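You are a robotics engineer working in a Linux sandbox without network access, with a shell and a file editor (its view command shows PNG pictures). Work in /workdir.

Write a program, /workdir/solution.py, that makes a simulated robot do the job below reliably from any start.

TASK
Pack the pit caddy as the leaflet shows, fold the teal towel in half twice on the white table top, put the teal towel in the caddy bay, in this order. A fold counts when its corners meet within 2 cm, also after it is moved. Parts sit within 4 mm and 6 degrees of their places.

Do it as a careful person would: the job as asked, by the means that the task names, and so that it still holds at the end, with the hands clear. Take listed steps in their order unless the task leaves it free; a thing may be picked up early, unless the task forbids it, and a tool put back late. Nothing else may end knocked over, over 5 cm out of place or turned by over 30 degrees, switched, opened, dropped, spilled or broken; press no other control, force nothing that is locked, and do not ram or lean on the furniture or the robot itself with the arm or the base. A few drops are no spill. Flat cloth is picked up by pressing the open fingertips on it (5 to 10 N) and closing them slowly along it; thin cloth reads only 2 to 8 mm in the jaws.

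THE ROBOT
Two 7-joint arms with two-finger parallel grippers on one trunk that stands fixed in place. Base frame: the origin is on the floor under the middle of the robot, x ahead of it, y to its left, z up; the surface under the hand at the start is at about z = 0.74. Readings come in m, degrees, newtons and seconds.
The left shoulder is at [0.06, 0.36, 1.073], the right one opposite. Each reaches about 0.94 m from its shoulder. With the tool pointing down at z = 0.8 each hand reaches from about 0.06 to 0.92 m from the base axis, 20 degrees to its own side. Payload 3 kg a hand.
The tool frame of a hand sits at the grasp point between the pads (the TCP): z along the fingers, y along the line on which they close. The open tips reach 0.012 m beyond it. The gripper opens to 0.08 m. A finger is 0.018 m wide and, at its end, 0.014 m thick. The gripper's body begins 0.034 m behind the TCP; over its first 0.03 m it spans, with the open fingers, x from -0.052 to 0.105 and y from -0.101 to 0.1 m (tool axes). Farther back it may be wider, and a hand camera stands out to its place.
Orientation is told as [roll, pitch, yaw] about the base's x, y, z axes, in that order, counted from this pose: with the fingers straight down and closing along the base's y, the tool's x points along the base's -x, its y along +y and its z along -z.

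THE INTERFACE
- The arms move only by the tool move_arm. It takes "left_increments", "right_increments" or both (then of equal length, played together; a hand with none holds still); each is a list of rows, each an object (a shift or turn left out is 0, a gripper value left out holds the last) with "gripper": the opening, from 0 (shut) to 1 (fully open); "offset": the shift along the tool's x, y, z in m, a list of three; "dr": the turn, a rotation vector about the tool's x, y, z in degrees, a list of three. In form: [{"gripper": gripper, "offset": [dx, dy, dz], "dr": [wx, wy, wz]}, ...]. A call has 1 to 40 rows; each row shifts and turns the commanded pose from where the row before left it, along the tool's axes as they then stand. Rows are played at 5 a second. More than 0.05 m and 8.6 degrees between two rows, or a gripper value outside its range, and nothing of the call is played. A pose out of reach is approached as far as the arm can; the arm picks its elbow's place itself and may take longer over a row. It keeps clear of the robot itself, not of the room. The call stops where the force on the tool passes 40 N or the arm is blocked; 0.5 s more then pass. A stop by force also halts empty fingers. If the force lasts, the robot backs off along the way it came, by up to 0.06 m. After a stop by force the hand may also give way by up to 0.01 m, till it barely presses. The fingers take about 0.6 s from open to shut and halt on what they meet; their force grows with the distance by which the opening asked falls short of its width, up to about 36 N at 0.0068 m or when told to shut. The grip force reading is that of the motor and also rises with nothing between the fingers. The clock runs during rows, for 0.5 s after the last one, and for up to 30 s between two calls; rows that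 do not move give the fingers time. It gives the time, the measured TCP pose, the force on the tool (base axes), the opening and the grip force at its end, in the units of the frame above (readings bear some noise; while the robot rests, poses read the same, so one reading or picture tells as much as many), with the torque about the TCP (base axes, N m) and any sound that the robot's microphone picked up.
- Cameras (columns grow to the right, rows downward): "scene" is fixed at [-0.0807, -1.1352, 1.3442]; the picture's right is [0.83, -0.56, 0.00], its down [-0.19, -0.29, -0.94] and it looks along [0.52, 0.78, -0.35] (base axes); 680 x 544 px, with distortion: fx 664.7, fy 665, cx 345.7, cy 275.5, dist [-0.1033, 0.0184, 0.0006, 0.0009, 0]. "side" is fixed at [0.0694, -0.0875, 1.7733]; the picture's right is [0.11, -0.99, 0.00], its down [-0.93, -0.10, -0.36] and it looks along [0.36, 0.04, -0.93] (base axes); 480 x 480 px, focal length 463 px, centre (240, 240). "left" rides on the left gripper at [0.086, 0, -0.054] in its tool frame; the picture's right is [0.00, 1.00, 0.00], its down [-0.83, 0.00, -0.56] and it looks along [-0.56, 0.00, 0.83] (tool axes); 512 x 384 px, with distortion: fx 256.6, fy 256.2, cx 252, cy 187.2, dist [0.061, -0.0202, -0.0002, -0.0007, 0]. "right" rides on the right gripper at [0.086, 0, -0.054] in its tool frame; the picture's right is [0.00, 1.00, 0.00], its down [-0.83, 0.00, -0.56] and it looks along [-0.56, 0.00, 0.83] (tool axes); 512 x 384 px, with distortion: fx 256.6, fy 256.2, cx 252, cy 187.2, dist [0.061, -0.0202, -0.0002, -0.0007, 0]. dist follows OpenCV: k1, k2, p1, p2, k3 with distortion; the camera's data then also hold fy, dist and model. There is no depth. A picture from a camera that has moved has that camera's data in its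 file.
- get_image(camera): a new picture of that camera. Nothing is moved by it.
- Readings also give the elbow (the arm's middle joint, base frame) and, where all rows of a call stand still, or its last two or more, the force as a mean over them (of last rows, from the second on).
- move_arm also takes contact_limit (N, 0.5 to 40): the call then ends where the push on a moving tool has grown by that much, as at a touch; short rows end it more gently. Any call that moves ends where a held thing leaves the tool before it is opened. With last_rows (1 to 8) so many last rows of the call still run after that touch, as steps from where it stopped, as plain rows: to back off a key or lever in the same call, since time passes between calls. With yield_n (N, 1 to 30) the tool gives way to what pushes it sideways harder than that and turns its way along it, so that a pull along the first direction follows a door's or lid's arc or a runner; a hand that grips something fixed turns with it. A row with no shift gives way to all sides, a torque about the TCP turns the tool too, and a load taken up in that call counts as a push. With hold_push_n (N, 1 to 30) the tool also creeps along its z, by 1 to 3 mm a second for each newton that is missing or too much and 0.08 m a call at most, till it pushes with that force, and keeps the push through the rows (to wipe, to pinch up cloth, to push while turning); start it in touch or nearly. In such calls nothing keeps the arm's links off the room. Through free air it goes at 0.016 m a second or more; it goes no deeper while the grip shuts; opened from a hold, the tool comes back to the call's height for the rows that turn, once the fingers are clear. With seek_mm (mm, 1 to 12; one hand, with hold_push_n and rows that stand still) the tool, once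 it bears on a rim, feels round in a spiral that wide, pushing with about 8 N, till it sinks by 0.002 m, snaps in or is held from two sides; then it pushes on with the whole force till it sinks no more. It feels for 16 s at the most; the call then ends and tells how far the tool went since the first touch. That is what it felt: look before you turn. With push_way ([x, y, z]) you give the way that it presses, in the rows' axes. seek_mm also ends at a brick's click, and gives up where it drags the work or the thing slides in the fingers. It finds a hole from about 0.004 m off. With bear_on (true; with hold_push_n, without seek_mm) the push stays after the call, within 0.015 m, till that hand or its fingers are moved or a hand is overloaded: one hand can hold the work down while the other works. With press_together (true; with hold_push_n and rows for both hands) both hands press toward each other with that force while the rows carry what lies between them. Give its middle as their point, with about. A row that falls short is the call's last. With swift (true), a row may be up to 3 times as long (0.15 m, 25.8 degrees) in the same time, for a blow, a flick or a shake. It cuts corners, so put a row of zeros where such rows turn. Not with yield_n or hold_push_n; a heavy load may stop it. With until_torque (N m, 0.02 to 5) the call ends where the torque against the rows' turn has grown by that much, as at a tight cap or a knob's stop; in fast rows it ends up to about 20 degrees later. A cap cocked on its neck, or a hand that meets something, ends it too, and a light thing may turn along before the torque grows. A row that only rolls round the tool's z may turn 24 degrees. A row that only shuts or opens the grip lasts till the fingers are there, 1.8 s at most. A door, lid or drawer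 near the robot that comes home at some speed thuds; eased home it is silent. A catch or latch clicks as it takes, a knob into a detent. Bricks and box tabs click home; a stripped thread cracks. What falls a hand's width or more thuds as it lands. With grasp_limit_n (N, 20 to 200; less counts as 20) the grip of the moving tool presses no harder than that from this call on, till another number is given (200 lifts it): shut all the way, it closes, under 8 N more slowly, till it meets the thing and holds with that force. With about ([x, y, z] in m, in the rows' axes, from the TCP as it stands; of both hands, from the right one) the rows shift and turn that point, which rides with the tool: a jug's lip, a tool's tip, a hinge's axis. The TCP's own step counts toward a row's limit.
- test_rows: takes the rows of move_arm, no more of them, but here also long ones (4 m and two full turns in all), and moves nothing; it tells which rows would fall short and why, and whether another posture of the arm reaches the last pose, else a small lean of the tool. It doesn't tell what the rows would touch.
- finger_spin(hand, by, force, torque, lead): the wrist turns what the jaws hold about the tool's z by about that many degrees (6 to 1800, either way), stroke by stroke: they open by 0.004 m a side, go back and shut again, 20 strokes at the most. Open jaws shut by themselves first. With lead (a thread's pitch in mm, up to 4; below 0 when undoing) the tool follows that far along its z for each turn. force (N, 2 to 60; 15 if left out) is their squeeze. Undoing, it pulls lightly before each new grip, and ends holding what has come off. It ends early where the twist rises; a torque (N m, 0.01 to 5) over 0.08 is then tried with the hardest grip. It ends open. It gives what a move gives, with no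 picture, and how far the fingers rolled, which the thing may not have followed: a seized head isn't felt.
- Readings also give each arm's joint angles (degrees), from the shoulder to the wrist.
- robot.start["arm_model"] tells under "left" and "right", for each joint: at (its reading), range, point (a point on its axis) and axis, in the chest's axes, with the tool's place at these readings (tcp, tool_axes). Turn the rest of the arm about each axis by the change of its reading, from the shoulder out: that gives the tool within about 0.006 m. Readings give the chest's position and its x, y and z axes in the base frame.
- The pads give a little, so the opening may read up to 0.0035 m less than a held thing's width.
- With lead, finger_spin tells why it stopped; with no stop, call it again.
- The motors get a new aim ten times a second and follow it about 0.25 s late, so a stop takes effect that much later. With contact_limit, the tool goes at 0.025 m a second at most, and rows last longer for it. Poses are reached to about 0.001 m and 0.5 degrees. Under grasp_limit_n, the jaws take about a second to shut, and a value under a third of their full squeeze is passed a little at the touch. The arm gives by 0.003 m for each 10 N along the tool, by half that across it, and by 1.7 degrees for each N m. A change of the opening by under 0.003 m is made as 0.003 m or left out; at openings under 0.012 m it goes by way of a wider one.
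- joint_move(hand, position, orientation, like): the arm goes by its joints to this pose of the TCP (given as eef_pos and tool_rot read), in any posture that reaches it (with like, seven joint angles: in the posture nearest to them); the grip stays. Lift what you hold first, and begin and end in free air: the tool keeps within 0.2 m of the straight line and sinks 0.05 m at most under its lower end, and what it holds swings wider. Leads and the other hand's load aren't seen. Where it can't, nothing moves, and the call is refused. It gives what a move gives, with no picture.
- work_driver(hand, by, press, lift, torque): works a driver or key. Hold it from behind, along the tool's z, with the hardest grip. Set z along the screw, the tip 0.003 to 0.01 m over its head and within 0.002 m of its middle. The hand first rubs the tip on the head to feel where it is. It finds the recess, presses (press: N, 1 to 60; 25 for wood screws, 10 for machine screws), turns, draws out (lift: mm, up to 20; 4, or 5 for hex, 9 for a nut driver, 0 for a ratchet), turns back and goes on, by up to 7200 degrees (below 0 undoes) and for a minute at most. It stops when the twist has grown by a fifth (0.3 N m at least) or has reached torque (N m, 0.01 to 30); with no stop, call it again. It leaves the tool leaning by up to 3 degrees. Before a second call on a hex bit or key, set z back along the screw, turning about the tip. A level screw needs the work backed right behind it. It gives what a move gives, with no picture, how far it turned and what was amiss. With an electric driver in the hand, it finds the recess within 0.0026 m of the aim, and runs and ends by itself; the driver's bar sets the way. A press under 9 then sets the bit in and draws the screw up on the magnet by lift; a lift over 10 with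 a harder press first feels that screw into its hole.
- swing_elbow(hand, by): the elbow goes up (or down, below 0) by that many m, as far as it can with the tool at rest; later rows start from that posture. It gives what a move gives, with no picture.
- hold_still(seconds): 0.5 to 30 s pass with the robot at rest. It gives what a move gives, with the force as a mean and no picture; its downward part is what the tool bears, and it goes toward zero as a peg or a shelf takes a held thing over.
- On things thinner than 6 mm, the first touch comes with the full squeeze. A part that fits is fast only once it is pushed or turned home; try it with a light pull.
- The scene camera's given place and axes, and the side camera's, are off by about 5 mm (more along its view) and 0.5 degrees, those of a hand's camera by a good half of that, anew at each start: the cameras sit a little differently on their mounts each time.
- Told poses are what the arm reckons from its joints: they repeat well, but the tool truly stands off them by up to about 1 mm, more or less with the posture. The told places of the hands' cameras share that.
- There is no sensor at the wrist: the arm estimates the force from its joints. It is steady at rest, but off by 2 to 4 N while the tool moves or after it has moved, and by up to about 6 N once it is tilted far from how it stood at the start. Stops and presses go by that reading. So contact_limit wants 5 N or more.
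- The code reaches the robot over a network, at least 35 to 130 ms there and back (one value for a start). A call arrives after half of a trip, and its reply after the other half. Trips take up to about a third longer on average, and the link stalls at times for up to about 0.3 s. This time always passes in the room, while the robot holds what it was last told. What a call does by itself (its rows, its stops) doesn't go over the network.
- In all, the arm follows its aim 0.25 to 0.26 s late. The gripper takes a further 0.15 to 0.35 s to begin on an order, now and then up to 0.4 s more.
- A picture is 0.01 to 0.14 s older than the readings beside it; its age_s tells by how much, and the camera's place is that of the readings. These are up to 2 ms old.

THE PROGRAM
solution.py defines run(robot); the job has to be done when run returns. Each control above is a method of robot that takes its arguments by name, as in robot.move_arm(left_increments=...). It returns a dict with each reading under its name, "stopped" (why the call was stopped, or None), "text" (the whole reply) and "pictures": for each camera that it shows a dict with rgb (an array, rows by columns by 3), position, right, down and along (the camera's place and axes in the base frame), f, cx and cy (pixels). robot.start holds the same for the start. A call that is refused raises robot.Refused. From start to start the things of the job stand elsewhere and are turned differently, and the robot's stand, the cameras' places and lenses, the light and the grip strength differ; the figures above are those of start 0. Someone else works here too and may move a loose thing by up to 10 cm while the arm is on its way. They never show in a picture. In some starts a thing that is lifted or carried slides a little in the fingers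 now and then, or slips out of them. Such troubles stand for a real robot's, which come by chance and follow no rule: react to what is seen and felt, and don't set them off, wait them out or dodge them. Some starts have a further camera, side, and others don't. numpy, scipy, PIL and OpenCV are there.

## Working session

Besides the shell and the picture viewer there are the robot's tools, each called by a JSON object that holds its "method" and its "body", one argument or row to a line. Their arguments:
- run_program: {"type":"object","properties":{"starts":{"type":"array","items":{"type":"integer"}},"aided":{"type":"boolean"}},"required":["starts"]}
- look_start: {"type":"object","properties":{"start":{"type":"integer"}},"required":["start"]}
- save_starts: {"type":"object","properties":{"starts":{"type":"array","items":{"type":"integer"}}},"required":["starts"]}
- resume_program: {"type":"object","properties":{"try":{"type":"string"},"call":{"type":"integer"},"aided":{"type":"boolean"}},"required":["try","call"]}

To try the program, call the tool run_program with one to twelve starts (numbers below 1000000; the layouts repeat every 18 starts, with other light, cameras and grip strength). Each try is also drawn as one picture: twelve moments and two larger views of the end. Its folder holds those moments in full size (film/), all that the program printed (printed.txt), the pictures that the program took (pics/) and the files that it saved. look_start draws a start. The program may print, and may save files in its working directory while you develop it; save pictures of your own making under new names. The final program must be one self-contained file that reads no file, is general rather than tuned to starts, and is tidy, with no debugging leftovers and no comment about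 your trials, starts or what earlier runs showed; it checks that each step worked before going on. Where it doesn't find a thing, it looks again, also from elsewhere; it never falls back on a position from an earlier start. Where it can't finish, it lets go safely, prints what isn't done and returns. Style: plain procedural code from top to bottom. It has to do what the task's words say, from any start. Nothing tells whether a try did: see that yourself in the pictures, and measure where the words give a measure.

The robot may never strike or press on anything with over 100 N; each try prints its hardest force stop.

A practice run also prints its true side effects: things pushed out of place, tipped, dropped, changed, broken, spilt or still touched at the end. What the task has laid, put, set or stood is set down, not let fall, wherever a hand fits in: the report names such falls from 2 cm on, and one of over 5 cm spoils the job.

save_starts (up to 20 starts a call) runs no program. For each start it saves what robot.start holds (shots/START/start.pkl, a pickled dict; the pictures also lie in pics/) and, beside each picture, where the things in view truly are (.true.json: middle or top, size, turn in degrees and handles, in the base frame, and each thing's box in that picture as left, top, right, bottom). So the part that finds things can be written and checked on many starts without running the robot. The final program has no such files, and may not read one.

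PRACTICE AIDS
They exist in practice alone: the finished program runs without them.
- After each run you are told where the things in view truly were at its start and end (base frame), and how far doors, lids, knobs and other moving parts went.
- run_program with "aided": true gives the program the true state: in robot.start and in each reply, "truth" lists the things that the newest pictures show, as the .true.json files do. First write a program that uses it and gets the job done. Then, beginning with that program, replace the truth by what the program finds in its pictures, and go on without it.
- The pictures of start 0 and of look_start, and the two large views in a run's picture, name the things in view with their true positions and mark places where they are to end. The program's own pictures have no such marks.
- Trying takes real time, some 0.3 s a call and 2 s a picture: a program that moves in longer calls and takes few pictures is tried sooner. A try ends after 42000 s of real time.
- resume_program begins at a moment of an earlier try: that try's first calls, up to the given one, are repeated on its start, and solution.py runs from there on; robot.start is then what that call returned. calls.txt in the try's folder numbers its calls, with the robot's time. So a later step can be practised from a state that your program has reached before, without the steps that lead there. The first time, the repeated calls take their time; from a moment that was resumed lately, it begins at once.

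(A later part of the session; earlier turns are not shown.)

```bash
cd /workdir && cp solution.py w/solution_107.py && ls runs/107_start133 && ls runs/107_start133/pics | wc -l && sed -n '1,12p' runs/107_start133/calls.txt | cut -c1-250 && ls runs/107_start133/pics | tail -8 && cat w/dev.py && cat w/seq.py w/see2.py
```

```text
calls.txt
film
film.png
pics
printed.txt
solution.py
634
1 1.8 s move_arm
2 1.9 s get_image
3 2.2 s get_image
4 2.3 s get_image
5 2.5 s get_image
6 6.6 s move_arm
7 6.7 s get_image
8 10.0 s move_arm
9 10.1 s get_image
10 15.0 s move_arm
11 15.1 s get_image
12 18.5 s move_arm
940_left.json
940_left.png
941_right.json
941_right.png
976_left.json
976_left.png
977_right.json
977_right.png


# ---------------- DEV instrumentation (not part of the final program)
import pickle as _pk, time as _tm, traceback as _tb, sys as _sys
np.set_printoptions(suppress=True, precision=4, linewidth=250)
_D = {"n": 0, "depth": 0, "looks": 0}
def _fmt(x):
    if isinstance(x, dict):
        if "foot" in x: return "<%s %s %s z%s y%.0f%s>" % (x["colour"], x["kind"], (x["foot"]*1000).round(1), np.degrees(x["axes"][:2,2]).round(1), heading(x["axes"][:,0]), " s%.2f" % x["score"] if "score" in x else "")
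        if "raw" in x: return "view%s" % x.get("id", "")
        if "spot" in x: return "seat(%s %s %.3f)" % (x["colour"], x["kind"], x["rest"])
        return "{" + ",".join("%s:%s" % (k, _fmt(v)) for k, v in x.items()) + "}"
    if isinstance(x, np.ndarray): return str(x.round(4)) if x.size < 13 else "arr%s" % (x.shape,)
    if isinstance(x, (list, tuple)): return "[" + ", ".join(map(_fmt, x[:12])) + "]"
    if isinstance(x, (float, np.floating)): return "%.4g" % x
    if hasattr(x, "move_arm"): return ""
    return str(x)
def log(*a):
    with open("log.txt", "a") as f: f.write("%4d %6.1f %s%s\n" % (_D["n"], state.get("reply", {}).get("t", 0), " " * _D["depth"], " ".join(map(_fmt, a))))
def _wrap(name, args=True, pre=False, extra=None):
    f = globals().get(name)
    if f is None: return
    def g(*a, **k):
        if pre: log(">", name, *(a if args else ()))
        _D["depth"] += 1; t = _tm.process_time()
        try: r = f(*a, **k)
        finally: _D["depth"] -= 1
        log(name, *(a if args and not pre else ()), "->", r, *(extra() if extra else ()), "cpu%.1f" % (_tm.process_time() - t) if _tm.process_time() - t > 1 else "")
        return r
    globals()[name] = g
_look = look
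def look(robot, hand):
    v = _look(robot, hand); _D["looks"] += 1; v["id"] = "%d%s" % (_D["n"], hand[0])
    p = _D["pic"]
    with open("looks%s.pkl" % (_D["looks"] // 100 or ""), "ab") as f:
        _pk.dump(dict(n=_D["n"], hand=hand, by=_sys._getframe(1).f_code.co_name, pic={k: x for k, x in p.items() if k != "rgb"}, png=cv2.imencode(".png", p["rgb"])[1], pose=v["pose"], width=state["width"][hand], mount=state["mount"].get(hand), truth=_D.get("truth"),
                      state={k: x for k, x in state.items() if k not in ("views", "reply", "heaps")}), f)
    return v
class _Robot:
    def __init__(s, r): s.r = r; s.start = r.start; s.Refused = r.Refused
    def __getattr__(s, name):
        f = getattr(s.r, name)
        def g(**k):
            _D["n"] += 1
            try: r = f(**k)
            except s.Refused as e: log("REFUSED", name, str(e)[:200]); raise
            if "truth" in r: _D["truth"] = r["truth"]
            if name == "get_image": _D["pic"] = r["pictures"][k["camera"]]
            elif name in ("swing_elbow", "joint_move"): log("SWING" if name[0] == "s" else "UNWIND", _sys._getframe(1).f_code.co_name, k["hand"], state["reply"][k["hand"] + "_elbow"], r[k["hand"] + "_elbow"], np.round(state["reply"][k["hand"] + "_joint angles"]), np.round(r[k["hand"] + "_joint angles"]))
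            elif name == "test_rows":
                if "fall short" in r["text"]: log("short:", r["text"][:130].replace("\n", " "))
            else:
                snd = [l for l in r["text"].splitlines() if "sound" in l.lower() or "heard" in l.lower()]
                extra = [l for l in r["text"].splitlines() if "out of reach" in l or (l.split(":")[0] not in r and not l.startswith(("chest", "left_", "right_", "t:")))]
                if "blocked" in str(r.get("stopped")): log("BLOCK", r["left_elbow"], r["right_elbow"], np.round(r["left_joint angles"]), np.round(r["right_joint angles"]))
                if extra and not r.get("stopped"): log("TEXT", " | ".join(extra)[:400])
                if r.get("stopped") or snd or "contact_limit" in k or "hold_push_n" in k:
                    log("STOP" if r.get("stopped") else "move", str(r.get("stopped")).replace("the force on the tool changed by as much as was asked","touch")[:330], snd, *[(h[0], np.array(r[h + "_eef_pos"]), np.array(r[h + "_force"]), r[h + "_gripper_width"], *((np.array(r[h + "_torque"]), np.array(r[h + "_tool_rot"])) if "hold_push_n" in k else ())) for h in HANDS if h + "_increments" in k])
            return r
        return g
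for _n in ("find_caddy", "find_leaflet", "find_mount", "nothing_moved", "in_reach"): _wrap(_n, args=False)
for _n in ("refit_caddy",): _wrap(_n)
for _n in ("check_grip", "set_jaws"): _wrap(_n)
_wrap("plan_transfer", args=False)
for _n in ("fill_seat", "pick_up", "insert", "shift", "set_down"): _wrap(_n, pre=True)
_wrap("survey", extra=lambda: (len(state["views"]), state["parts"]))
_pl = part_likeness
def part_likeness(views, part, *a, **k):
    r = _pl(views, part, *a, **k)
    if _sys._getframe(1).f_code.co_name in ("pick_up", "fill_seat") or (_sys._getframe(1).f_code.co_name == "nothing_moved" and r < 0.5): log("likeness", views, part, r)
    return r
_run = run
def run(robot):
    try: _run(_Robot(robot))
    except Exception: log(_tb.format_exc()); print(_tb.format_exc()[-600:])
    log("END", [s["filled"] for s in state["seats"]]); _pk.dump({k: x for k, x in state.items() if k not in ("views", "reply")}, open("state.pkl", "wb"))
    print("calls", _D["n"], "looks", _D["looks"], "filled", sum(s["filled"] for s in state["seats"]))
for _n in ("plan_lift", "free_hems"): _wrap(_n, args=False)
_wrap("reach_lay", args=False, extra=lambda: (state["way"], state["aim"]["left"].round(2), state["aim"]["right"].round(2)))
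_wrap("nip", extra=lambda: (state["width"],))
for _n in ("pull_taut", "edge_near"): _wrap(_n)
for _n in ("fold_along", "fold_across", "take_ridge", "draw_packet", "give_up"): _wrap(_n, pre=True)
_wrap("lift_towel", args=False, pre=True); _wrap("lay_flat", pre=True)
_lo = loop_of
def loop_of(o, *a):
    r = _lo(o, *a); c, st = rectangle_of(o); log("RECT", (length(np.roll(c, -1, 0) - c) * 1000).round(), round(st * 1000, 1), "->", r); return r

_wrap("take_corner", args=False)
def plane_img(v, lo, hi, res=.001):
    P = np.stack(np.broadcast_arrays(np.arange(hi[0], lo[0], -res)[:, None], np.arange(hi[1], lo[1], -res)[None], .742), -1)
    uv = project(v, P).astype(np.float32)
    return np.uint8(255 * np.clip(cv2.remap(v["rgb"], uv[..., 0], uv[..., 1], cv2.INTER_CUBIC)[:, :, ::-1] * .7, 0, 1) ** .7).copy()
def save_img(tag, im):
    _D["snaps"] = _D.get("snaps", 0) + 1; cv2.imwrite("s%02d_%s.png" % (_D["snaps"], tag), im)
def truth_corners():
    t = [t for t in (_D.get("truth") or []) if "towel" in t["name"]]
    return np.array(t[0]["own_corners"]) if t else None
def draw_outline(views, o, tag="see"):
    mid = (o.min(0) + o.max(0)) / 2; lo, hi, res = mid - .26, mid + .26, .0012
    im = plane_img(min(views, key=lambda v: length(v["at"][:2] - mid)), lo, hi, res)
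    px = lambda p: (int((hi[1] - p[1]) / res), int((hi[0] - p[0]) / res))
    for p in o[::2]: cv2.circle(im, px(p), 0, (0, 255, 255), -1)
    for c in corners_of(o, views)[:7]:
        cv2.line(im, px(c["tip"]), px(c["tip"] + .03 * c["inward"]), (0, 0, 255), 1); cv2.putText(im, "%.2f%s" % (c["score"], "f" * int(c["flat"])), px(c["tip"] - .02 * c["inward"] + [0, .015]), 0, .45, (0, 0, 200), 1)
    tc = truth_corners()
    if tc is not None:
        for k, p in enumerate(tc): cv2.circle(im, px(p), 3, (255, 0, 255), 1); cv2.putText(im, str(k), px(p + [0, -.005, 0]), 0, .4, (255, 0, 255), 1)
        log("TRUE", tc.ravel(), np.array([length(tc[i] - tc[j]) for i, j in ((0, 1), (1, 2), (2, 3), (3, 0), (0, 2), (1, 3))]).round(3))
    cv2.putText(im, "n%d mid %.2f %.2f area %.4f" % (_D["n"], *mid, area_of(o)), (4, im.shape[0] - 6), 0, .45, (255, 0, 0), 1)
    save_img(tag, im)
_to = towel_outline
def towel_outline(views, *a, **k):
    o = _to(views, *a, **k)
    if o is not None and _sys._getframe(1).f_code.co_name in ("see_towel", "see_packet"): draw_outline(views, o)
    return o

_pl2 = plan_lift
def plan_lift(robot, o, cs):
    picks, poses = _pl2(robot, o, cs)
    name = "s%02d_see.png" % _D["snaps"]; im = cv2.imread(name); hi = centre_of(o) + .26
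    px = lambda p: (int((hi[1] - p[1]) / .0012), int((hi[0] - p[0]) / .0012))
    for p in poses.values():
        for s in (-1, 1): cv2.circle(im, px(p[:2] + s * .032 * direction(p[5] + 90)), 5, (255, 255, 255), 2)
    cv2.imwrite(name, im); return picks, poses

def scene_snap(robot, tag):
    im = robot.get_image(camera="scene")["pictures"]["scene"]["rgb"][:, :, ::-1]
    cv2.imwrite("h%02d_%s.jpg" % (_D.get("snaps", 0), tag), im)
_ho = hang_out
def hang_out(robot, hands):
    r = _ho(robot, hands); log("HANG", r, state["width"])
    if _D.get("shake_snaps"): scene_snap(robot, "b")
    return r
_wrap("fold_down", args=False, pre=True); _wrap("corner_near")

_wrap("pinch_loop", args=False); _wrap("flat_hem"); _wrap("pat_tip", pre=True); _wrap("look_at_tip")
import sys,re,glob,numpy as np
def arr(s): return np.array([float(x) for x in re.findall(r'-?\d+\.?\d*(?:e-?\d+)?',s)])
for d in sorted(sum((glob.glob('/workdir/runs/%s*'%a) for a in sys.argv[1:]),[])):
    out=['.'];tc=None;last=None;st=False
    for l in open(d+'/log.txt'):
        w=l.split()
        if len(w)<3: continue
        if w[2]=='TRUE':
            tc=arr(l[l.index('['):l.index(']')]).reshape(4,3)
            if last=='F':
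                out[-1]+='(%d,%d)'%tuple(1000*np.linalg.norm(tc[[0,2]]-tc[[1,3]],axis=1)); last=None
        elif w[2]=='HANG':
            m=re.search(r'\[\[(.*?)\], ([\d.]+)',l); n=len(m[1].split(',')) if m[1] else 0
            if out and out[-1]=='l': out[-1]='%d'%(100*float(m[2])) if n==2 else 'one' if n else 'lost'
        elif w[2]=='>' and w[3]=='lift_towel': out.append('l')
        elif w[2]=='>' and w[3]=='fold_along': out.append('F'); last='F'
        elif w[2]=='fold_along' and 'False' in l: out[-1]='f!'; last=None
        elif w[2]=='>' and w[3]=='fold_across': out.append('X')
        elif w[2]=='>' and w[3]=='smooth_towel': out.append('S')
        elif w[2]=='stroke': st=True
        elif w[2]=='smooth_corner':
            if out[-1][0]=='F': last='F'
            elif out[-1][0]!='S': out.append('S')
            out[-1]+='+' if st else '-'; st=False
        elif w[2]=='roughness' and float(w[4])>=1: out[-1]+='n'
        elif w[2]=='free_hems' and l.count('[[')>0: out.append('h')
        elif w[2]=='fold_across' and 'False' in l: out[-1]='x!'
        elif w[2]=='RIDGE': out[-1]+='%s[%s]'%(w[3][0],','.join('%.1f'%(1000*x) for x in arr(w[5])[::1 if w[3]=='left' else -1]))
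        elif w[2]=='>' and w[3]=='give_up': out.append('giveup')
        elif w[2]=='GAP': out.append('%s%s'%(w[3][0].upper(),w[4]))
        elif w[2]=='draw_packet' and 'False' in l: out.append('d!')
        elif w[2]=='neat_corner' and 'False' in l: out[-1]+='n'
        elif w[2]=='DONE': out.append('DONE')
        elif w[2]=='STOWED': out.append('|')
    print(d[-11:],' '.join(out))
# montage of all see pictures: see2.py RUN_NN:firstcall:count
import sys,re,cv2,numpy as np
def entries(run):
    return re.split(r'\n(?= *\d+ +\d+\.\d )',open('/workdir/runs/%s/log.txt'%run).read())
def pics(run):
    k=0;out=[];tag=''
    for l in entries(run):
        w=l.split()
        if len(w)<3: continue
        if w[2]=='TRUE': k+=1; out.append([k,int(w[0]),tag]); tag=''
        if w[2]=='HANG': m=re.search(r'\], ([\d.]+)\] (.*)',l); tag='%d %s'%(100*float(m[1]),','.join('%.1f'%(1000*float(x)) for x in re.findall(r':([\d.e-]+)',m[2])))
        if w[2]=='>' and w[3]=='lay_flat': tag+=' f'; fl=float(w[-1])
        if w[2]=='reach_lay' and tag.endswith(' f') and 'None' not in l:
            m=[x for x in re.findall(r'\[([^\[\]]*)\]',l) if len(x.split())==2]; tag+='%+.1f'%(fl*np.sign(float(m[-1].split()[0])))
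        if w[2]=='stroke': tag+='s'
    return out
if __name__=='__main__':
    ims=[]
    for a in sys.argv[1:]:
        run,f,c=a.split(':'); run=run.replace('_','_start')
        for k,n,t in [p for p in pics(run) if p[1]>=int(f)][:int(c)]:
            im=cv2.imread('/workdir/runs/%s/s%02d_see.png'%(run,k)); im=cv2.resize(im,None,fx=.7,fy=.7,interpolation=cv2.INTER_AREA); cv2.putText(im,run[-2:]+' '+t,(4,14),0,.5,(0,100,255),2); ims.append(im)
    while len(ims)%6: ims.append(ims[0]*0)
    cv2.imwrite('a.png',np.vstack([np.hstack(ims[i:i+6]) for i in range(0,len(ims),6)]))
```

```bash
cd /workdir && cat src/h_towel_see.py src/i_towel.py
```

```text
# ---------------------------------------------------------------- seeing the towel

TOWEL_LONG, TOWEL_SHORT = 0.389, 0.275
OUTLINE_GAP = 0.002
MOST_SHADE_STEP = 0.085


def plan_view(views, name, low, high, gap, height=0.002):
    """A layer as seen from above on a level: one map for each view, NaN where it doesn't show."""
    xs, ys = np.arange(low[0], high[0], gap), np.arange(low[1], high[1], gap)
    cells = lattice(xs, ys, [state["table"] + height])
    return np.array([sample(layer(view, name), project(view, cells)).reshape(len(xs), len(ys)) for view in views])


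def towel_outline(views, low, high, gap=0.001, height=0.002):
    """The outline of the teal patch that the views agree on, counterclockwise; or None."""
    teal = np.nan_to_num(np.fmin.reduce(plan_view(views, "teal", low, high, gap, height)))
    teal = cv2.morphologyEx(cv2.GaussianBlur(teal, (0, 0), 0.8), cv2.MORPH_CLOSE, np.ones((5, 5), np.uint8))
    patches, _ = cv2.findContours(np.uint8(teal > 0.45), cv2.RETR_EXTERNAL, cv2.CHAIN_APPROX_NONE)
    patch = max(patches, key=cv2.contourArea, default=None)
    if patch is None or cv2.contourArea(patch) * gap ** 2 < 0.001:
        return None
    line = ndimage.gaussian_filter1d(patch[:, 0, ::-1] * gap + np.asarray(low)[:2], 1.5, axis=0, mode="wrap")
    line = line[::int(np.sign(area_of(line)))]
    along = np.r_[0, np.cumsum(length(np.diff(line, axis=0)))]
    return np.c_[tuple(np.interp(np.arange(0, along[-1], OUTLINE_GAP), along, line[:, k]) for k in (0, 1))]


def area_of(outline):
    return np.sum(outline[:, 0] * np.roll(outline[:, 1], -1) - outline[:, 1] * np.roll(outline[:, 0], -1)) / 2


def left_of(way):
    return np.asarray(way)[..., ::-1] * [-1, 1]


def straight_run(points):
    """The line along which these points set out: a point on it, its way, and how far they keep to it."""
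    for count in range(8, min(len(points), 30), 2):
        middle = points[2:count].mean(axis=0)
        way = unit((points[2:count] - middle).T @ np.arange(count - 2))
        if count > 8 and np.abs((points[2:count] - middle) @ left_of(way)).max() > 0.0015:
            break
        line = middle, way, count * OUTLINE_GAP
    return line


def flatness(views, tip, inward):
    """How evenly the cloth is shaded behind a corner, from 0 (in folds) to 1 (flat)."""
    reach, aside = lattice(span(0.012, 0.065, 0.003), span(-25, 25, 5)).T
    points = np.c_[tip + reach[:, None] * direction(heading(inward) + aside), 0 * reach + state["table"] + 0.002]
    shades = [np.log(sample(cv2.GaussianBlur(layer(view, "bright"), (0, 0), 1), project(view, points)) + 0.001)
              for view in views]
    return ramp(np.mean([shade.std() for shade in shades if np.isfinite(shade).all()] or 1), 0.12, 0.06)


def corners_of(outline, views):
    """The outline's pointed places, each with the odds of its being a corner of the towel, the likeliest first."""
    tiny, sharp, pointed, wide = (wrap(heading(np.roll(outline, -reach, axis=0) - outline)
                                       - heading(outline - np.roll(outline, reach, axis=0)))
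                                  for reach in (4, 8, 20, 40))
    ahead = (outline - outline.mean(axis=0)) @ state["way"]
    odds = np.exp(1.3 * ramp(tiny, 20, 70) + 1.4 * ramp(pointed, 30, 120) + 0.011 * wide
                  + 28 * area_of(outline) - 6 * ahead - 3.6) * np.where(ahead > 0.02, 0.05 ** bool(state["folds"]), 1)
    corners = []
    for index in np.flatnonzero((sharp > 25) & (sharp == ndimage.maximum_filter1d(sharp, 21, mode="wrap"))):
        onward = np.roll(outline, -index, axis=0)
        (a, way_a, run_a), (b, way_b, run_b) = straight_run(onward), straight_run(np.roll(onward[::-1], 1, axis=0))
        angle = (heading(way_b) - heading(way_a)) % 360
        tip = a + way_a * np.linalg.lstsq(np.c_[way_a, -way_b], b - a, rcond=None)[0][0]
        inward = direction(heading(way_a) + angle / 2)
        square = (np.exp(-((angle - 92) / 18) ** 2) * ramp(length(outline - tip).min(), 0.008, 0.004)
                  * (0.4 + 0.3 * ramp(run_a, 0.016, 0.05) + 0.3 * ramp(run_b, 0.016, 0.05))) > 0.25
        if not square:
            tip, inward = onward[0], left_of(unit(onward[12] - onward[-12]))
        corners.append({"tip": tip, "inward": inward, "square": square, "score": odds[index] / (1 + odds[index]),
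                        "flat": flatness(views, tip, inward) > 0.4 and state["folds"] < 2})
    return sorted(corners, key=lambda corner: -corner["score"])


def rectangle_of(outline):
    """The four corners of the outline's straight sides, counterclockwise from a long side; and its worst stray."""
    corners = cv2.boxPoints(cv2.minAreaRect(np.float32(outline))).astype(float)
    corners = corners[::int(np.sign(area_of(corners)))]
    if length(corners[1] - corners[0]) < length(corners[2] - corners[1]):
        corners = np.roll(corners, 1, axis=0)
    for _ in range(3):
        normals = left_of(unit(np.roll(corners, -1, axis=0) - corners))
        off = dot(outline[:, None] - corners, normals)
        side = off.argmin(axis=1)
        lines = [cv2.fitLine(np.float32(outline[side == k] * 1000), cv2.DIST_HUBER, 0, 0.01, 0.01).ravel()
                 for k in range(4) if np.sum(side == k) > 5]
        if len(lines) < 4:
            break
        corners = np.array([a[2:] + a[:2] * np.linalg.lstsq(np.c_[a[:2], -b[:2]], b[2:] - a[2:], rcond=None)[0][0]
                            for a, b in zip(np.roll(lines, 1, axis=0), lines)], float) / 1000
    missing = length(outline[:, None] - corners).min(axis=0).max()
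    return corners, max(np.abs(off.min(axis=1)).max(), missing * 0.7)


def free_hems(outline, way):
    """The long hems that lie straight at their full length, each as its two ends, counterclockwise.

    A side that was held may be folded in, so only the one that trailed along this way counts,
    unless the towel shows its full width. The corners themselves may be curled.
    """
    corners, hems = rectangle_of(outline)[0], []
    for first, second in (corners[:2], corners[2:]):
        ahead = unit(second - first)
        along, depth = (outline - first) @ ahead, (outline - first) @ left_of(ahead)
        flanks = [along[(depth > 0.03) & (depth < 0.09) & (side * (along - TOWEL_LONG / 2) > 0)] for side in (-1, 1)]
        if min(map(len, flanks)) < 20 or max(map(np.ptp, flanks)) > 0.02:
            continue
        start, end = map(np.median, flanks)
        base = depth[(depth < 0.1) & (along > start + 0.045) & (along < end - 0.045)]
        tucked = TOWEL_SHORT - np.median(depth[depth > 0.16].tolist() or 0)
        if (abs(end - start - TOWEL_LONG) < 0.018 and len(base) and np.abs(base).max() < 0.013
                and -0.02 < tucked < (0.1 if left_of(ahead) @ way > 0.7 else 0.022)):
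            hems.append(first + np.outer([start, end], ahead))
    return hems


def flat_hem(outline, lack):
    """A hem from which the towel lies flat to beyond its middle, with at most this much lacking at any corner."""
    way = state["way"]
    for hem in sorted(free_hems(outline, way), key=lambda ends: ends.sum(axis=0) @ way):
        ahead = unit(hem[1] - hem[0])
        along, depth = (outline - hem.mean(axis=0)) @ ahead, (outline - hem[0]) @ left_of(ahead)
        flanks = np.abs(along[(depth > 0.02) & (depth < TOWEL_SHORT / 2 + 0.025)]) - length(hem[1] - hem[0]) / 2
        tucked = TOWEL_SHORT - np.median(depth[depth > 0.16])
        lacks = length(outline[:, None] - np.vstack([hem, tips_of(outline)[0]])).min(axis=0)
        if (flanks.min() > -0.024 and flanks.max() < 0.015 and lacks.max() < lack
                and tucked < (0.068 if left_of(ahead) @ way > 0.7 else 0.008)):
            return tuple(hem)
    return None


def hem_corners(outline, hem):
    """The hem's ends as corners to scoop it up by, moved a little along it to where it isn't curled."""
    ahead = unit(hem[1] - hem[0])
    along = (outline[np.abs((outline - hem[0]) @ left_of(ahead)) < 0.008] - hem[0]) @ ahead
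    tips = hem[0] + np.outer(np.clip([along.min(), along.max()], 0, length(hem[1] - hem[0])), ahead)
    return [{"tip": tip, "inward": unit(left_of(ahead) + side * ahead), "square": True, "flat": True, "score": 2.0}
            for tip, end, side in zip(tips, hem, (1, -1)) if length(tip - end) < 0.016]


def tips_of(outline):
    """Where the sides of the spread towel meet, counterclockwise from a long side, and how much cloth lacks at each."""
    corners, tips = rectangle_of(outline)[0], []
    for corner, *ends in zip(corners, np.roll(corners, 1, axis=0), np.roll(corners, -1, axis=0)):
        sides = unit(np.array(ends) - corner)
        spots = (outline - corner) @ np.linalg.pinv(sides)
        flanks = [spots[(np.abs(spots[:, 1 - k] - 0.045) < 0.02) & (spots[:, k] < 0.015), k] for k in (0, 1)]
        tips.append(corner + [np.median(flank.tolist() or 0) for flank in flanks] @ sides)
    tips = np.array(tips)
    short = np.tile([TOWEL_LONG, TOWEL_SHORT], 2) - 0.009 - length(np.roll(tips, -1, axis=0) - tips)
    return tips, np.max([length(outline[:, None] - tips).min(axis=0), short, np.roll(short, 1)], axis=0)


def loop_of(outline, way, along, across):
    """The middle and the outward way of the folded side that led along this way; None unless the fold is neat.

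    Neat is a rectangle of about this size along that side and across it. If the corners of the
    layers don't meet, one layer stands out and the rectangle is too large or too ragged.
    """
    corners, stray = rectangle_of(outline)
    sides = np.roll(corners, -1, axis=0) - corners
    lead = (-left_of(unit(sides)) @ way).argmax()
    excess = length(np.roll(sides, -lead, axis=0)) - [along, across] * 2
    if stray > 0.024 or excess.max() > 0.010 or excess.min() < -0.021:
        return None
    outward = unit(-left_of(sides[lead] - sides[lead - 2]))
    middle = corners.mean(axis=0)
    return middle + outward * ((corners[lead] + sides[lead] / 2 - middle) @ outward), outward


def rise_at(view, outline, tip):
    """How high the cloth stands at this corner, judged by how much it hides from a camera that looks over it."""
    outward = left_of(unit(np.roll(outline, 4, axis=0) - np.roll(outline, -4, axis=0)))
    slant = dot(outline - view["at"][:2], outward) / (view["at"][2] - state["table"])
    spots = outline[(slant > 0.45) & (length(outline - outline[length(outline - tip).argmin()]) < 0.0095)]
    columns = [project(view, lattice([x], [y], state["table"] + np.arange(0, 0.04, 0.0005))) for x, y in spots]
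    return 0.0005 * max((np.sum(sample(layer(view, "teal"), column) > 0.45) for column in columns), default=0)


def shade_step(view, outline, tip):
    """The sharpest step in shade behind this corner; the edge of a layer that is turned over makes one."""
    spots = tip + lattice(*[np.arange(-90, 91) * 0.001] * 2).reshape(181, 181, 2)
    cloth = cv2.fillPoly(np.zeros((181, 181), np.uint8), [np.int32((outline - tip)[:, ::-1] * 1000 + 90.5)], 1)
    bright = sample(layer(view, "bright"), project(view, np.insert(spots, 2, state["table"] + 0.004, axis=2)))
    steps = np.nan_to_num(ndimage.gaussian_gradient_magnitude(np.log(bright + 0.001), 1.6))
    return steps[(ndimage.distance_transform_edt(cloth) > 10) & (length(spots - tip) < 0.08)].max(initial=0)


def roughness(views, outline, tip):
    """How far the layers stand up or fall short at this corner of the folded towel; endless if one is turned over."""
    if max(shade_step(view, outline, tip) for view in views) > MOST_SHADE_STEP:
        return np.inf
    slanting = max(views, key=lambda view: length(view["at"][:2] - tip) / (view["at"][2] - state["table"]))
    return max(rise_at(slanting, outline, tip) - ground_at(tip), length(outline - tip).min())


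def edge_near(view, spot, outward):
    """The towel's edge where it is expected at this spot, as seen from near; None if it isn't there."""
    steps = np.arange(-0.025, 0.0251, 0.0005)
    spots = spot + steps[:, None, None] * outward + span(-0.015, 0.015, 0.003)[:, None] * left_of(outward)
    points = np.dstack([spots, np.full(spots.shape[:2], state["table"] + 0.003)])
    teal = np.nan_to_num(sample(layer(view, "teal"), project(view, points))) > 0.45
    if teal[:20].mean() < 0.7 or teal[-20:].mean() > 0.3:
        return None
    return spot + outward * np.median(steps[-1 - teal[::-1].argmax(axis=0)])


def work_area():
    """The low and high corner of the part of the table where the towel is looked for."""
    x, y = state["walls"] - ROOM
    return np.array([state.get("front", x - 0.30), y - 0.95]), np.array([x + 0.48, y + 0.2])


def centre_of(outline):
    return (outline.min(axis=0) + outline.max(axis=0)) / 2


def front_edge(views):
    """Where the white table top begins."""
    x, y = state["walls"] - ROOM
    white = np.nan_to_num(plan_view(views, "white", [x - 0.3, y - 0.65], [x, y - 0.2], 0.002)).max(axis=0)
    return x - 0.294 + 0.002 * np.flatnonzero(white.mean(axis=1) < 0.3).max(initial=0)


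def chart_table(robot):
    """Notes where the towel and the other heap of cloth lie, and how much room each spot of the table has."""
    x, y = state["walls"] - ROOM
    spots = (("right", 0.0, -0.88, 20), ("right", 0.1, -0.5, 5), ("left", 0.0, -0.3, 20))
    views = [look_from(robot, hand, np.array([x + ahead, y + aside, state["table"] + 0.36, 0, pitch, 0]))
             for hand, ahead, aside, pitch in spots]
    state.setdefault("front", front_edge(views))
    low, high = work_area()
    outline = towel_outline(views, low, high)
    if outline is None:
        raise Unfinished("the towel was not found, so it is not folded and not in the bay")
    state["towel"] = centre_of(outline)
    cells = lattice(np.arange(low[0], high[0], 0.01), np.arange(low[1], high[1], 0.01), [state["table"]])
    state["heaps"] = {"shirt": heap_cloud(views, "yellow", cells[cells[:, 1] < y - 0.25], 0.10)}
    bare = np.nan_to_num([plan_view(views, name, low, high, 0.01) for name in ("white", "teal")]).max(axis=(0, 1))
    bare = ndimage.binary_closing(np.pad(bare > 0.4, 2), iterations=2)
    to_rim = ndimage.distance_transform_edt(bare)[2:-2, 2:-2] * 0.01 - 0.02
    to_things = cKDTree(obstacles()[:, :2]).query(cells[:, :2])[0].reshape(to_rim.shape)
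    state["room"] = np.minimum(2 * to_rim, to_things)


def room_at(spots):
    return np.nan_to_num(sample(state["room"].T, (spots[..., :2] - work_area()[0]) / 0.01))


def stand_back(robot):
    """Takes the hands up and away from each other, and raises the elbows."""
    aims = state["aim"]
    apart = min(aims["left"][1] - aims["right"][1] - 0.34, 0)
    ways = {hand: [roomy(hand, np.r_[aims[hand][0], aims[hand][1] + share * apart * (hand == "right"),
                                     max(aims[hand][2], state["table"] + height), aims[hand][3:]])
                   for share, height in ((0.3, 0.16), (1, SAFE_HEIGHT))] for hand in HANDS}
    if move(robot, ways):
        for hand in HANDS[::-1] * 2:
            go(robot, hand, ways[hand][1], step=0.02)
    for hand in HANDS:
        note(robot.swing_elbow(hand=hand, by=0.2))
< truncated lines 270-437 >
...er_spots(outline):
    spots = lattice(*map(span, outline.min(axis=0), outline.max(axis=0), (0.025, 0.025)))
    return spots[[cv2.pointPolygonTest(np.float32(outline), spot, True) > 0.006 for spot in spots.tolist()]]


def ground_at(spot):
    """How far over the table cloth lies here."""
    return CADDY_FLOOR * (np.abs(caddy_spots(spot)) < CADDY_HALF).all()


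def plan_lift(robot, outline, corners):
    """Chooses two corners to lift the towel by, or else one, or else any spot; returns each hand's corner and pose.

    A little chance is mixed in, so that a choice that leads nowhere isn't made over and over.
    """
    plans, cloud = [], obstacles()
    corners = [(corner, corner["score"] * state["dice"].uniform(0.75, 1.25)) for corner in corners[:7]]
    for (left, left_score), (right, right_score) in permutations(corners, 2):
        gap = left["tip"] - right["tip"]
        if length(gap) > 0.17 and abs(wrap(heading(gap) - 90)) < MOST_ASKEW:
            facings, picks = {"left": heading(-gap), "right": heading(gap)}, dict(zip(HANDS, (left, right)))
            poses = {hand: corner_nips(hand, picks[hand], facings[hand])[order]
                     for hand, order in zip(HANDS, lattice(range(6), range(6)).T)}
            loads = effort({hand: np.stack([poses[hand], raised(poses[hand], 0.12)], 1) for hand in HANDS}, apart=0.12)
            square = sum(direction(2 * (poses[hand][:, 5] - facings[hand]))[:, 0] for hand in HANDS)
            ease = (0.66 + 0.17 * square) * (1 - 0.2 * sum(cramped(hand, poses[hand]) for hand in HANDS))
            merits = left_score * right_score * pair_merit(outline, left["tip"], right["tip"]) * ease
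            plans += [(merits[k], loads[k], picks, {hand: poses[hand][k] for hand in HANDS}) for k in range(len(loads))]
    for hand, (corner, score), facing in product(HANDS, corners, (-90, 90)):
        plans += [(0.012 * score, effort({hand: np.array([pose, raised(pose, 0.12)])}), {hand: corner}, {hand: pose})
                  for pose in corner_nips(hand, corner, facing)]
    for hand, spot, yaw, pitch in product(HANDS, inner_spots(outline), (-90, 0, 90), NIP_PITCHES):
        pose = raised(fingertips_down(spot, state["caddy"][2] + yaw, pitch), ground_at(spot))
        plans.append((1e-7 / length(spot - corners[0][0]["tip"]), effort({hand: pose[None]}), {}, {hand: pose}))
    tests = Counter()
    for _, load, picks, poses in sorted(plans, key=lambda plan: -plan[0] * (1 - 0.35 * plan[1])):
        handy = load < 1 and all(can_nip(hand, pose) for hand, pose in poses.items())
        sort = (bool(picks), *poses)
        if handy and tests[sort] < 12 and free_hands(poses.values(), cloud):
            tests[sort] += 1
            make_way(robot, poses)
            if can_approach(robot, poses):
                return picks, poses
    return {}, {}


def approach(poses, height=0.26):
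    """The ways on which the hands, from high over the table, come to hover over these poses."""
    ways = abreast({hand: at_height(pose, height) for hand, pose in poses.items()})
    return {hand: np.array([*ways[hand], raised(pose, 0.12)]) for hand, pose in poses.items()}


def can_approach(robot, poses, height=0.26):
    ways = approach(poses, height)
    return effort(ways) < 1.15 and in_reach(robot, {hand: [*ways[hand], raised(poses[hand], 0.003)] for hand in poses})


# Hanging cloth is laid along a course: how far the hands have travelled, and how high the fingertips are.
# A frame tells where: the place at which the hands' middle ends, the heading square to the line between
# the hands, and the lead, which is 1 if they travel along that heading and -1 if against it.

def travel(frames):
    return direction(frames[..., 2]) * frames[..., 3:]


def free_frames(headings, leads, depth, width):
    """The frames in which cloth of this size lands on the bare table, with a cost for lack of room."""
    x, y = state["walls"] - ROOM
    frames = lattice(span(x - 0.14, x + 0.31, 0.025), span(y - 0.66, y - 0.16, 0.025), headings, leads)
    rim = lattice(np.linspace(-depth, 0.04, 5), np.linspace(-width / 2, width / 2, 5))
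    ahead = travel(frames)[:, None]
    room = room_at(frames[:, None, :2] + ahead * rim[:, :1] + left_of(ahead) * rim[:, 1:]).min(axis=1)
    return frames[room > 0.01], 4 * np.maximum(0.08 - room[room > 0.01], 0)


def lay_ways(frames, pitches, spacing, course):
    ahead, ways = travel(frames)[:, None], {}
    for hand, pitch in pitches.items():
        spots = (frames[:, None, :2] + ahead * (course[:, :1] - course[-1, 0])
                 + left_of(direction(frames[:, 2:3])) * SIDE[hand] * spacing / 2)
        yaw = wrist_yaw(hand, frames, frames[:, 2] - 90 * SIDE[hand])[0]
        ways[hand] = fingertips_down(spots, yaw[:, None], pitch) + course[:, 1:] * np.eye(6)[2]
        ways[hand][..., :2] = spots
    return ways


def rate_lays(frames, costs, hands, spacing, course, tilts=(NIP_PITCHES, NIP_PITCHES), apart=0.09):
    """The frames that the arms can manage, each with its cost and the hands' ways."""
    lays = []
    for pitches in lattice(*tilts[:len(hands)]) if len(frames) else ():
        ways = lay_ways(frames, dict(zip(hands, pitches)), spacing, course)
        idle = {hand: np.broadcast_to(state["aim"][hand], (len(frames), len(course), 6)) for hand in HANDS}
        loads = effort({**idle, **ways}, apart)
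        lays += [(costs[k] + max(loads[k], 0.3) - 0.002 * sum(pitches), frames[k],
                  {hand: ways[hand][k] for hand in ways}) for k in np.flatnonzero(loads < 1.1)]
    return lays


def reach_lay(robot, lays):
    """Takes the hanging cloth to the start of the best lay that is free and in reach; returns the ways on, or None."""
    cloud, tried = obstacles(), []
    for _, frame, ways in sorted(lays, key=lambda lay: lay[0])[:1500]:
        if len(tried) > 14 or any(length((frame - other) * [1, 1, 0.003, 1]) < 0.04 for other in tried):
            continue
        if all(free_hands(way[::-1], cloud) for way in ways.values()):
            tried.append(frame)
            lead_in = abreast({hand: way[0] for hand, way in ways.items()})
            here = {hand: state["aim"][hand][None] for hand in ways}
            if (effort(lead_in) < max(effort(here), effort(ways), 0.95) + 0.2
                    and in_reach(robot, {hand: [*lead_in[hand], *way[1:]] for hand, way in ways.items()})):
                state.update(way=travel(frame), towel=frame[:2].copy())
                return None if move(robot, lead_in, step=0.02) else {hand: way[1:] for hand, way in ways.items()}
    return None


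def give_up(robot):
    """Lowers whatever cloth the hands hold to the table and leaves it there."""
    hands = [hand for hand in HANDS if has_cloth(hand)]
    for height in np.arange(0.03, SAFE_HEIGHT, 0.03) if hands else ():
        lowered = {hand: [at_height(state["aim"][hand], height)] for hand in hands}
        if all(free_hands(way, obstacles()) for way in lowered.values()):
            move(robot, lowered, step=0.02)
            state["towel"] = np.mean([state["aim"][hand][:2] for hand in hands], axis=0)
            break
    leave_cloth(robot, hands)
    state.update(folds=0, way=np.zeros(2))


def lift(robot, hands, height):
    """Lifts the cloth gently; False if a hand has lost it."""
    move(robot, {hand: [at_height(state["aim"][hand], height)] for hand in hands}, step=0.018)
    return all(has_cloth(hand) for hand in hands)


def pull_taut(robot, widest):
    """Moves the hands apart till the cloth between them is straight; returns their distance."""
    def apart(by, **options):
        way = np.r_[unit((state["aim"]["left"] - state["aim"]["right"])[:2]), 0, 0, 0, 0]
        move(robot, {hand: [state["aim"][hand] + way * SIDE[hand] * by / 2] for hand in HANDS}, **options)

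    def spacing():
        return length((state["pose"]["left"] - state["pose"]["right"])[:2])

    apart(widest - spacing(), step=0.0035, contact_limit=5)
    apart(-0.008)
    return spacing()


def hang_out(robot, hands):
    """Holds the towel up over the middle of the free table; returns the hands that still have it and their distance."""
    if not lift(robot, hands, 0.2 if len(hands) == 2 else 0.36):
        return go_on_alone(robot, hands)
    gap = length((state["aim"]["left"] - state["aim"]["right"])[:2])
    half, height = (gap / 2 - 0.005, 0.4) if len(hands) == 2 else (0.05, 0.48)
    middle = np.array([0.48, state["walls"][1] - ROOM[1] - 0.42, state["table"] + height, 0, -15, 0])
    move(robot, abreast({hand: middle + SIDE[hand] * np.array([0, half, 0, 0, 0, -90]) for hand in hands}), step=0.03)
    spacing = pull_taut(robot, 0.46) if len(hands) == 2 and all(map(has_cloth, hands)) else 0.0
    return (hands, spacing) if all(map(has_cloth, hands)) else go_on_alone(robot, hands)


def go_on_alone(robot, hands):
    """Takes a hand that has lost the towel out of the way, and hangs the towel from the other one."""
    for hand in filter(has_cloth, hands):
        make_way(robot, [hand])
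        return hang_out(robot, [hand])
    return [], 0.0


def lift_towel(robot, outline, corners):
    """Lifts the towel by two corners, or else by one, and lets it hang.

    Returns the hands that hold it, their distance, and to which side of them the hem hangs out:
    from -2 to 2, with 1 for each flat corner whose flap points ahead.
    """
    picks, poses = plan_lift(robot, outline, corners)
    scoops, state["folds"] = [hand for hand in picks if picks[hand]["flat"]], 0
    if not poses or move(robot, approach(poses), opening=NIP_OPENING) or not take_cloth(robot, poses, scoops):
        return [], 0.0, 0.0
    if len(picks) == 2:
        state["spans"].append(length(picks["left"]["tip"] - picks["right"]["tip"]))
    hands, spacing = hang_out(robot, list(poses))
    flaps = [-SIDE[hand] * np.sign(picks[hand]["inward"] @ direction(poses[hand][5] + 90))
             * (1 if hand in scoops else 0.5) for hand in hands if picks]
    return hands, spacing, sum(flaps)


def pair_effort(first, second):
    """How hard it would be to pinch cloth at both of these places at once; from about 1 on it can't be done."""
    things, efforts = cKDTree(obstacles()), []
    for spots, pitches in product(((first, second), (second, first)), lattice(NIP_PITCHES, NIP_PITCHES)):
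        poses = {hand: fingertips_down(spot, wrist_yaw(hand, spot, heading(other - spot))[0], pitch)[:, None]
                 for hand, spot, other, pitch in zip(HANDS, spots, spots[::-1], pitches)}
        askew = np.abs(wrap(heading(spots[0] - spots[1]) - 90))
        troubles = [effort(poses, apart=0.11), (askew - 65) / (MOST_ASKEW - 65)]
        for hand, spot in zip(HANDS, spots):
            room = things.query(arm_points(hand, poses[hand])[:, 0, -3:], distance_upper_bound=0.1)[0].min(axis=1)
            troubles += [(0.1 - room) / 0.05, (0.07 - room_at(spot)) / 0.05, cramped(hand, spot)]
        efforts.append(np.max(troubles, axis=0) + 0.004 * sum(pitches - NIP_PITCHES[0]))
    return np.min(efforts, axis=0)


def flat_lays(hands, spacing, flaps, hang, share):
    """The ways of laying the hanging towel out, rated also by how well it can be taken next.

    Its lower end meets the table at a slant, so that it trails and isn't folded under.
    """
    release = 0.012 if abs(flaps) == 2 else 0.03
    course = np.array([[0, hang + 0.03], [0.08, hang - 0.02], [(hang + 0.05) * share, release]])
    headings = np.arange(-60, 61, 10) if spacing else np.arange(-180, 180, 15)
    frames, costs = free_frames(headings, [-1, 1], course[-1, 0] - 0.03, max(spacing + 0.05, 0.2))
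    lays = rate_lays(frames, costs + 0.3 * flaps ** 2 * (frames[:, 3] * flaps < 0), hands, spacing, course)
    frames = np.reshape([frame for _, frame, _ in lays], (-1, 4))
    held, back, aside = frames[:, :2], -hang * travel(frames), spacing / 2 * left_of(travel(frames))
    if spacing > TOWEL_SHORT:
        middle, end = (pair_effort(held + part * back + aside, held + part * back - aside) for part in (0.45, 1))
        later = np.maximum(middle, (middle + end) / 2)
    else:
        later = np.min([pair_effort(held + side * aside, held + side * aside + back) for side in (-1, 1)], axis=0)
    slack = (1 - share) * (14 if spacing > TOWEL_SHORT else 3)
    return [(cost + slack + 2 * max(load, 0.3), *rest) for (cost, *rest), load in zip(lays, later)]


def lay_flat(robot, hands, spacing, flaps):
    """Lays the hanging towel out on the table, at its full length if there is room."""
    hang = np.interp(spacing, [0, 0.1, 0.24, 0.35], [0.42, 0.36, 0.36, 0.24 if abs(flaps) == 2 else 0.255])
    for shares in ((1.0, 0.85), (0.6,)):
        ways = reach_lay(robot, [lay for share in shares for lay in flat_lays(hands, spacing, flaps, hang, share)])
        if ways and not move(robot, ways, step=0.014):
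            state["towel"] -= state["way"] * hang / 2
            return leave_cloth(robot, hands)
    give_up(robot)


def stroke(robot, hand, pose, outward):
    """Presses the shut fingertips on the cloth and opens them: one holds it down, the other skims outward over it."""
    side = float(np.sign(tool_axes(pose)[:2, 1] @ outward))
    pose = pose + [0, 0, 0, STROKE_ROLL * side, 0, 0]
    if hop(robot, {hand: raised(pose, 0.16)}, opening=0) or go(robot, hand, raised(pose, 0.025), step=0.03):
        return
    trust_readings(hand)
    go(robot, hand, raised(pose, 0.006), contact_limit=8)
    skim = [{"gripper": part, "offset": [0, side * 0.04 / 9, 0]} for part in np.linspace(0, 1, 10)[1:].tolist()]
    note(robot.move_arm(**{hand + "_increments": [{}] * 4 + skim + [{}]}, hold_push_n=5,
                        push_way=(-UP @ tool_axes(pose)).tolist()), exact=[hand])
    go(robot, hand, raised(state["aim"][hand], 0.16))


def smooth_corner(robot, tip, outward, reach):
    """Strokes a corner flat from so far inside it, if a hand gets there."""
    plans, cloud = [], obstacles()
    for hand, askew, back, side, pitch in product(HANDS, (0, -30, 30), (0, 0.02), (-90, 90), (0, -8, 8)):
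        way = direction(heading(outward) + askew)
        spot = tip - 0.01 * outward - (reach + back - 0.01) * way
        pose = raised(fingertips_down(spot, wrist_yaw(hand, spot, heading(way) + side)[0], pitch), ground_at(spot))
        poses = np.array([pose, pose + np.r_[0.04 * way, 0, 0, 0, 0]])
        load = effort({hand: poses})
        if load < 1.3 and can_nip(hand, pose):
            cost = max(load, 0.5) + 0.4 * cramped(hand, spot) + 0.02 * abs(pitch) + 0.007 * abs(askew) + 12 * back
            plans.append((cost + 0.0005 * abs(pose[5] - state["aim"][hand][5]), hand, poses, way))
    for _, hand, (pose, end), way in sorted(plans, key=lambda plan: plan[0]):
        if free_hands([pose], cloud, 0, 0.004) and free_hands([end], cloud, 0.08, 0.004):
            make_way(robot, [hand])
            if in_reach(robot, {hand: [raised(pose, 0.16), raised(pose, 0.003), raised(end, 0.003)]}):
                return stroke(robot, hand, pose, way)
```

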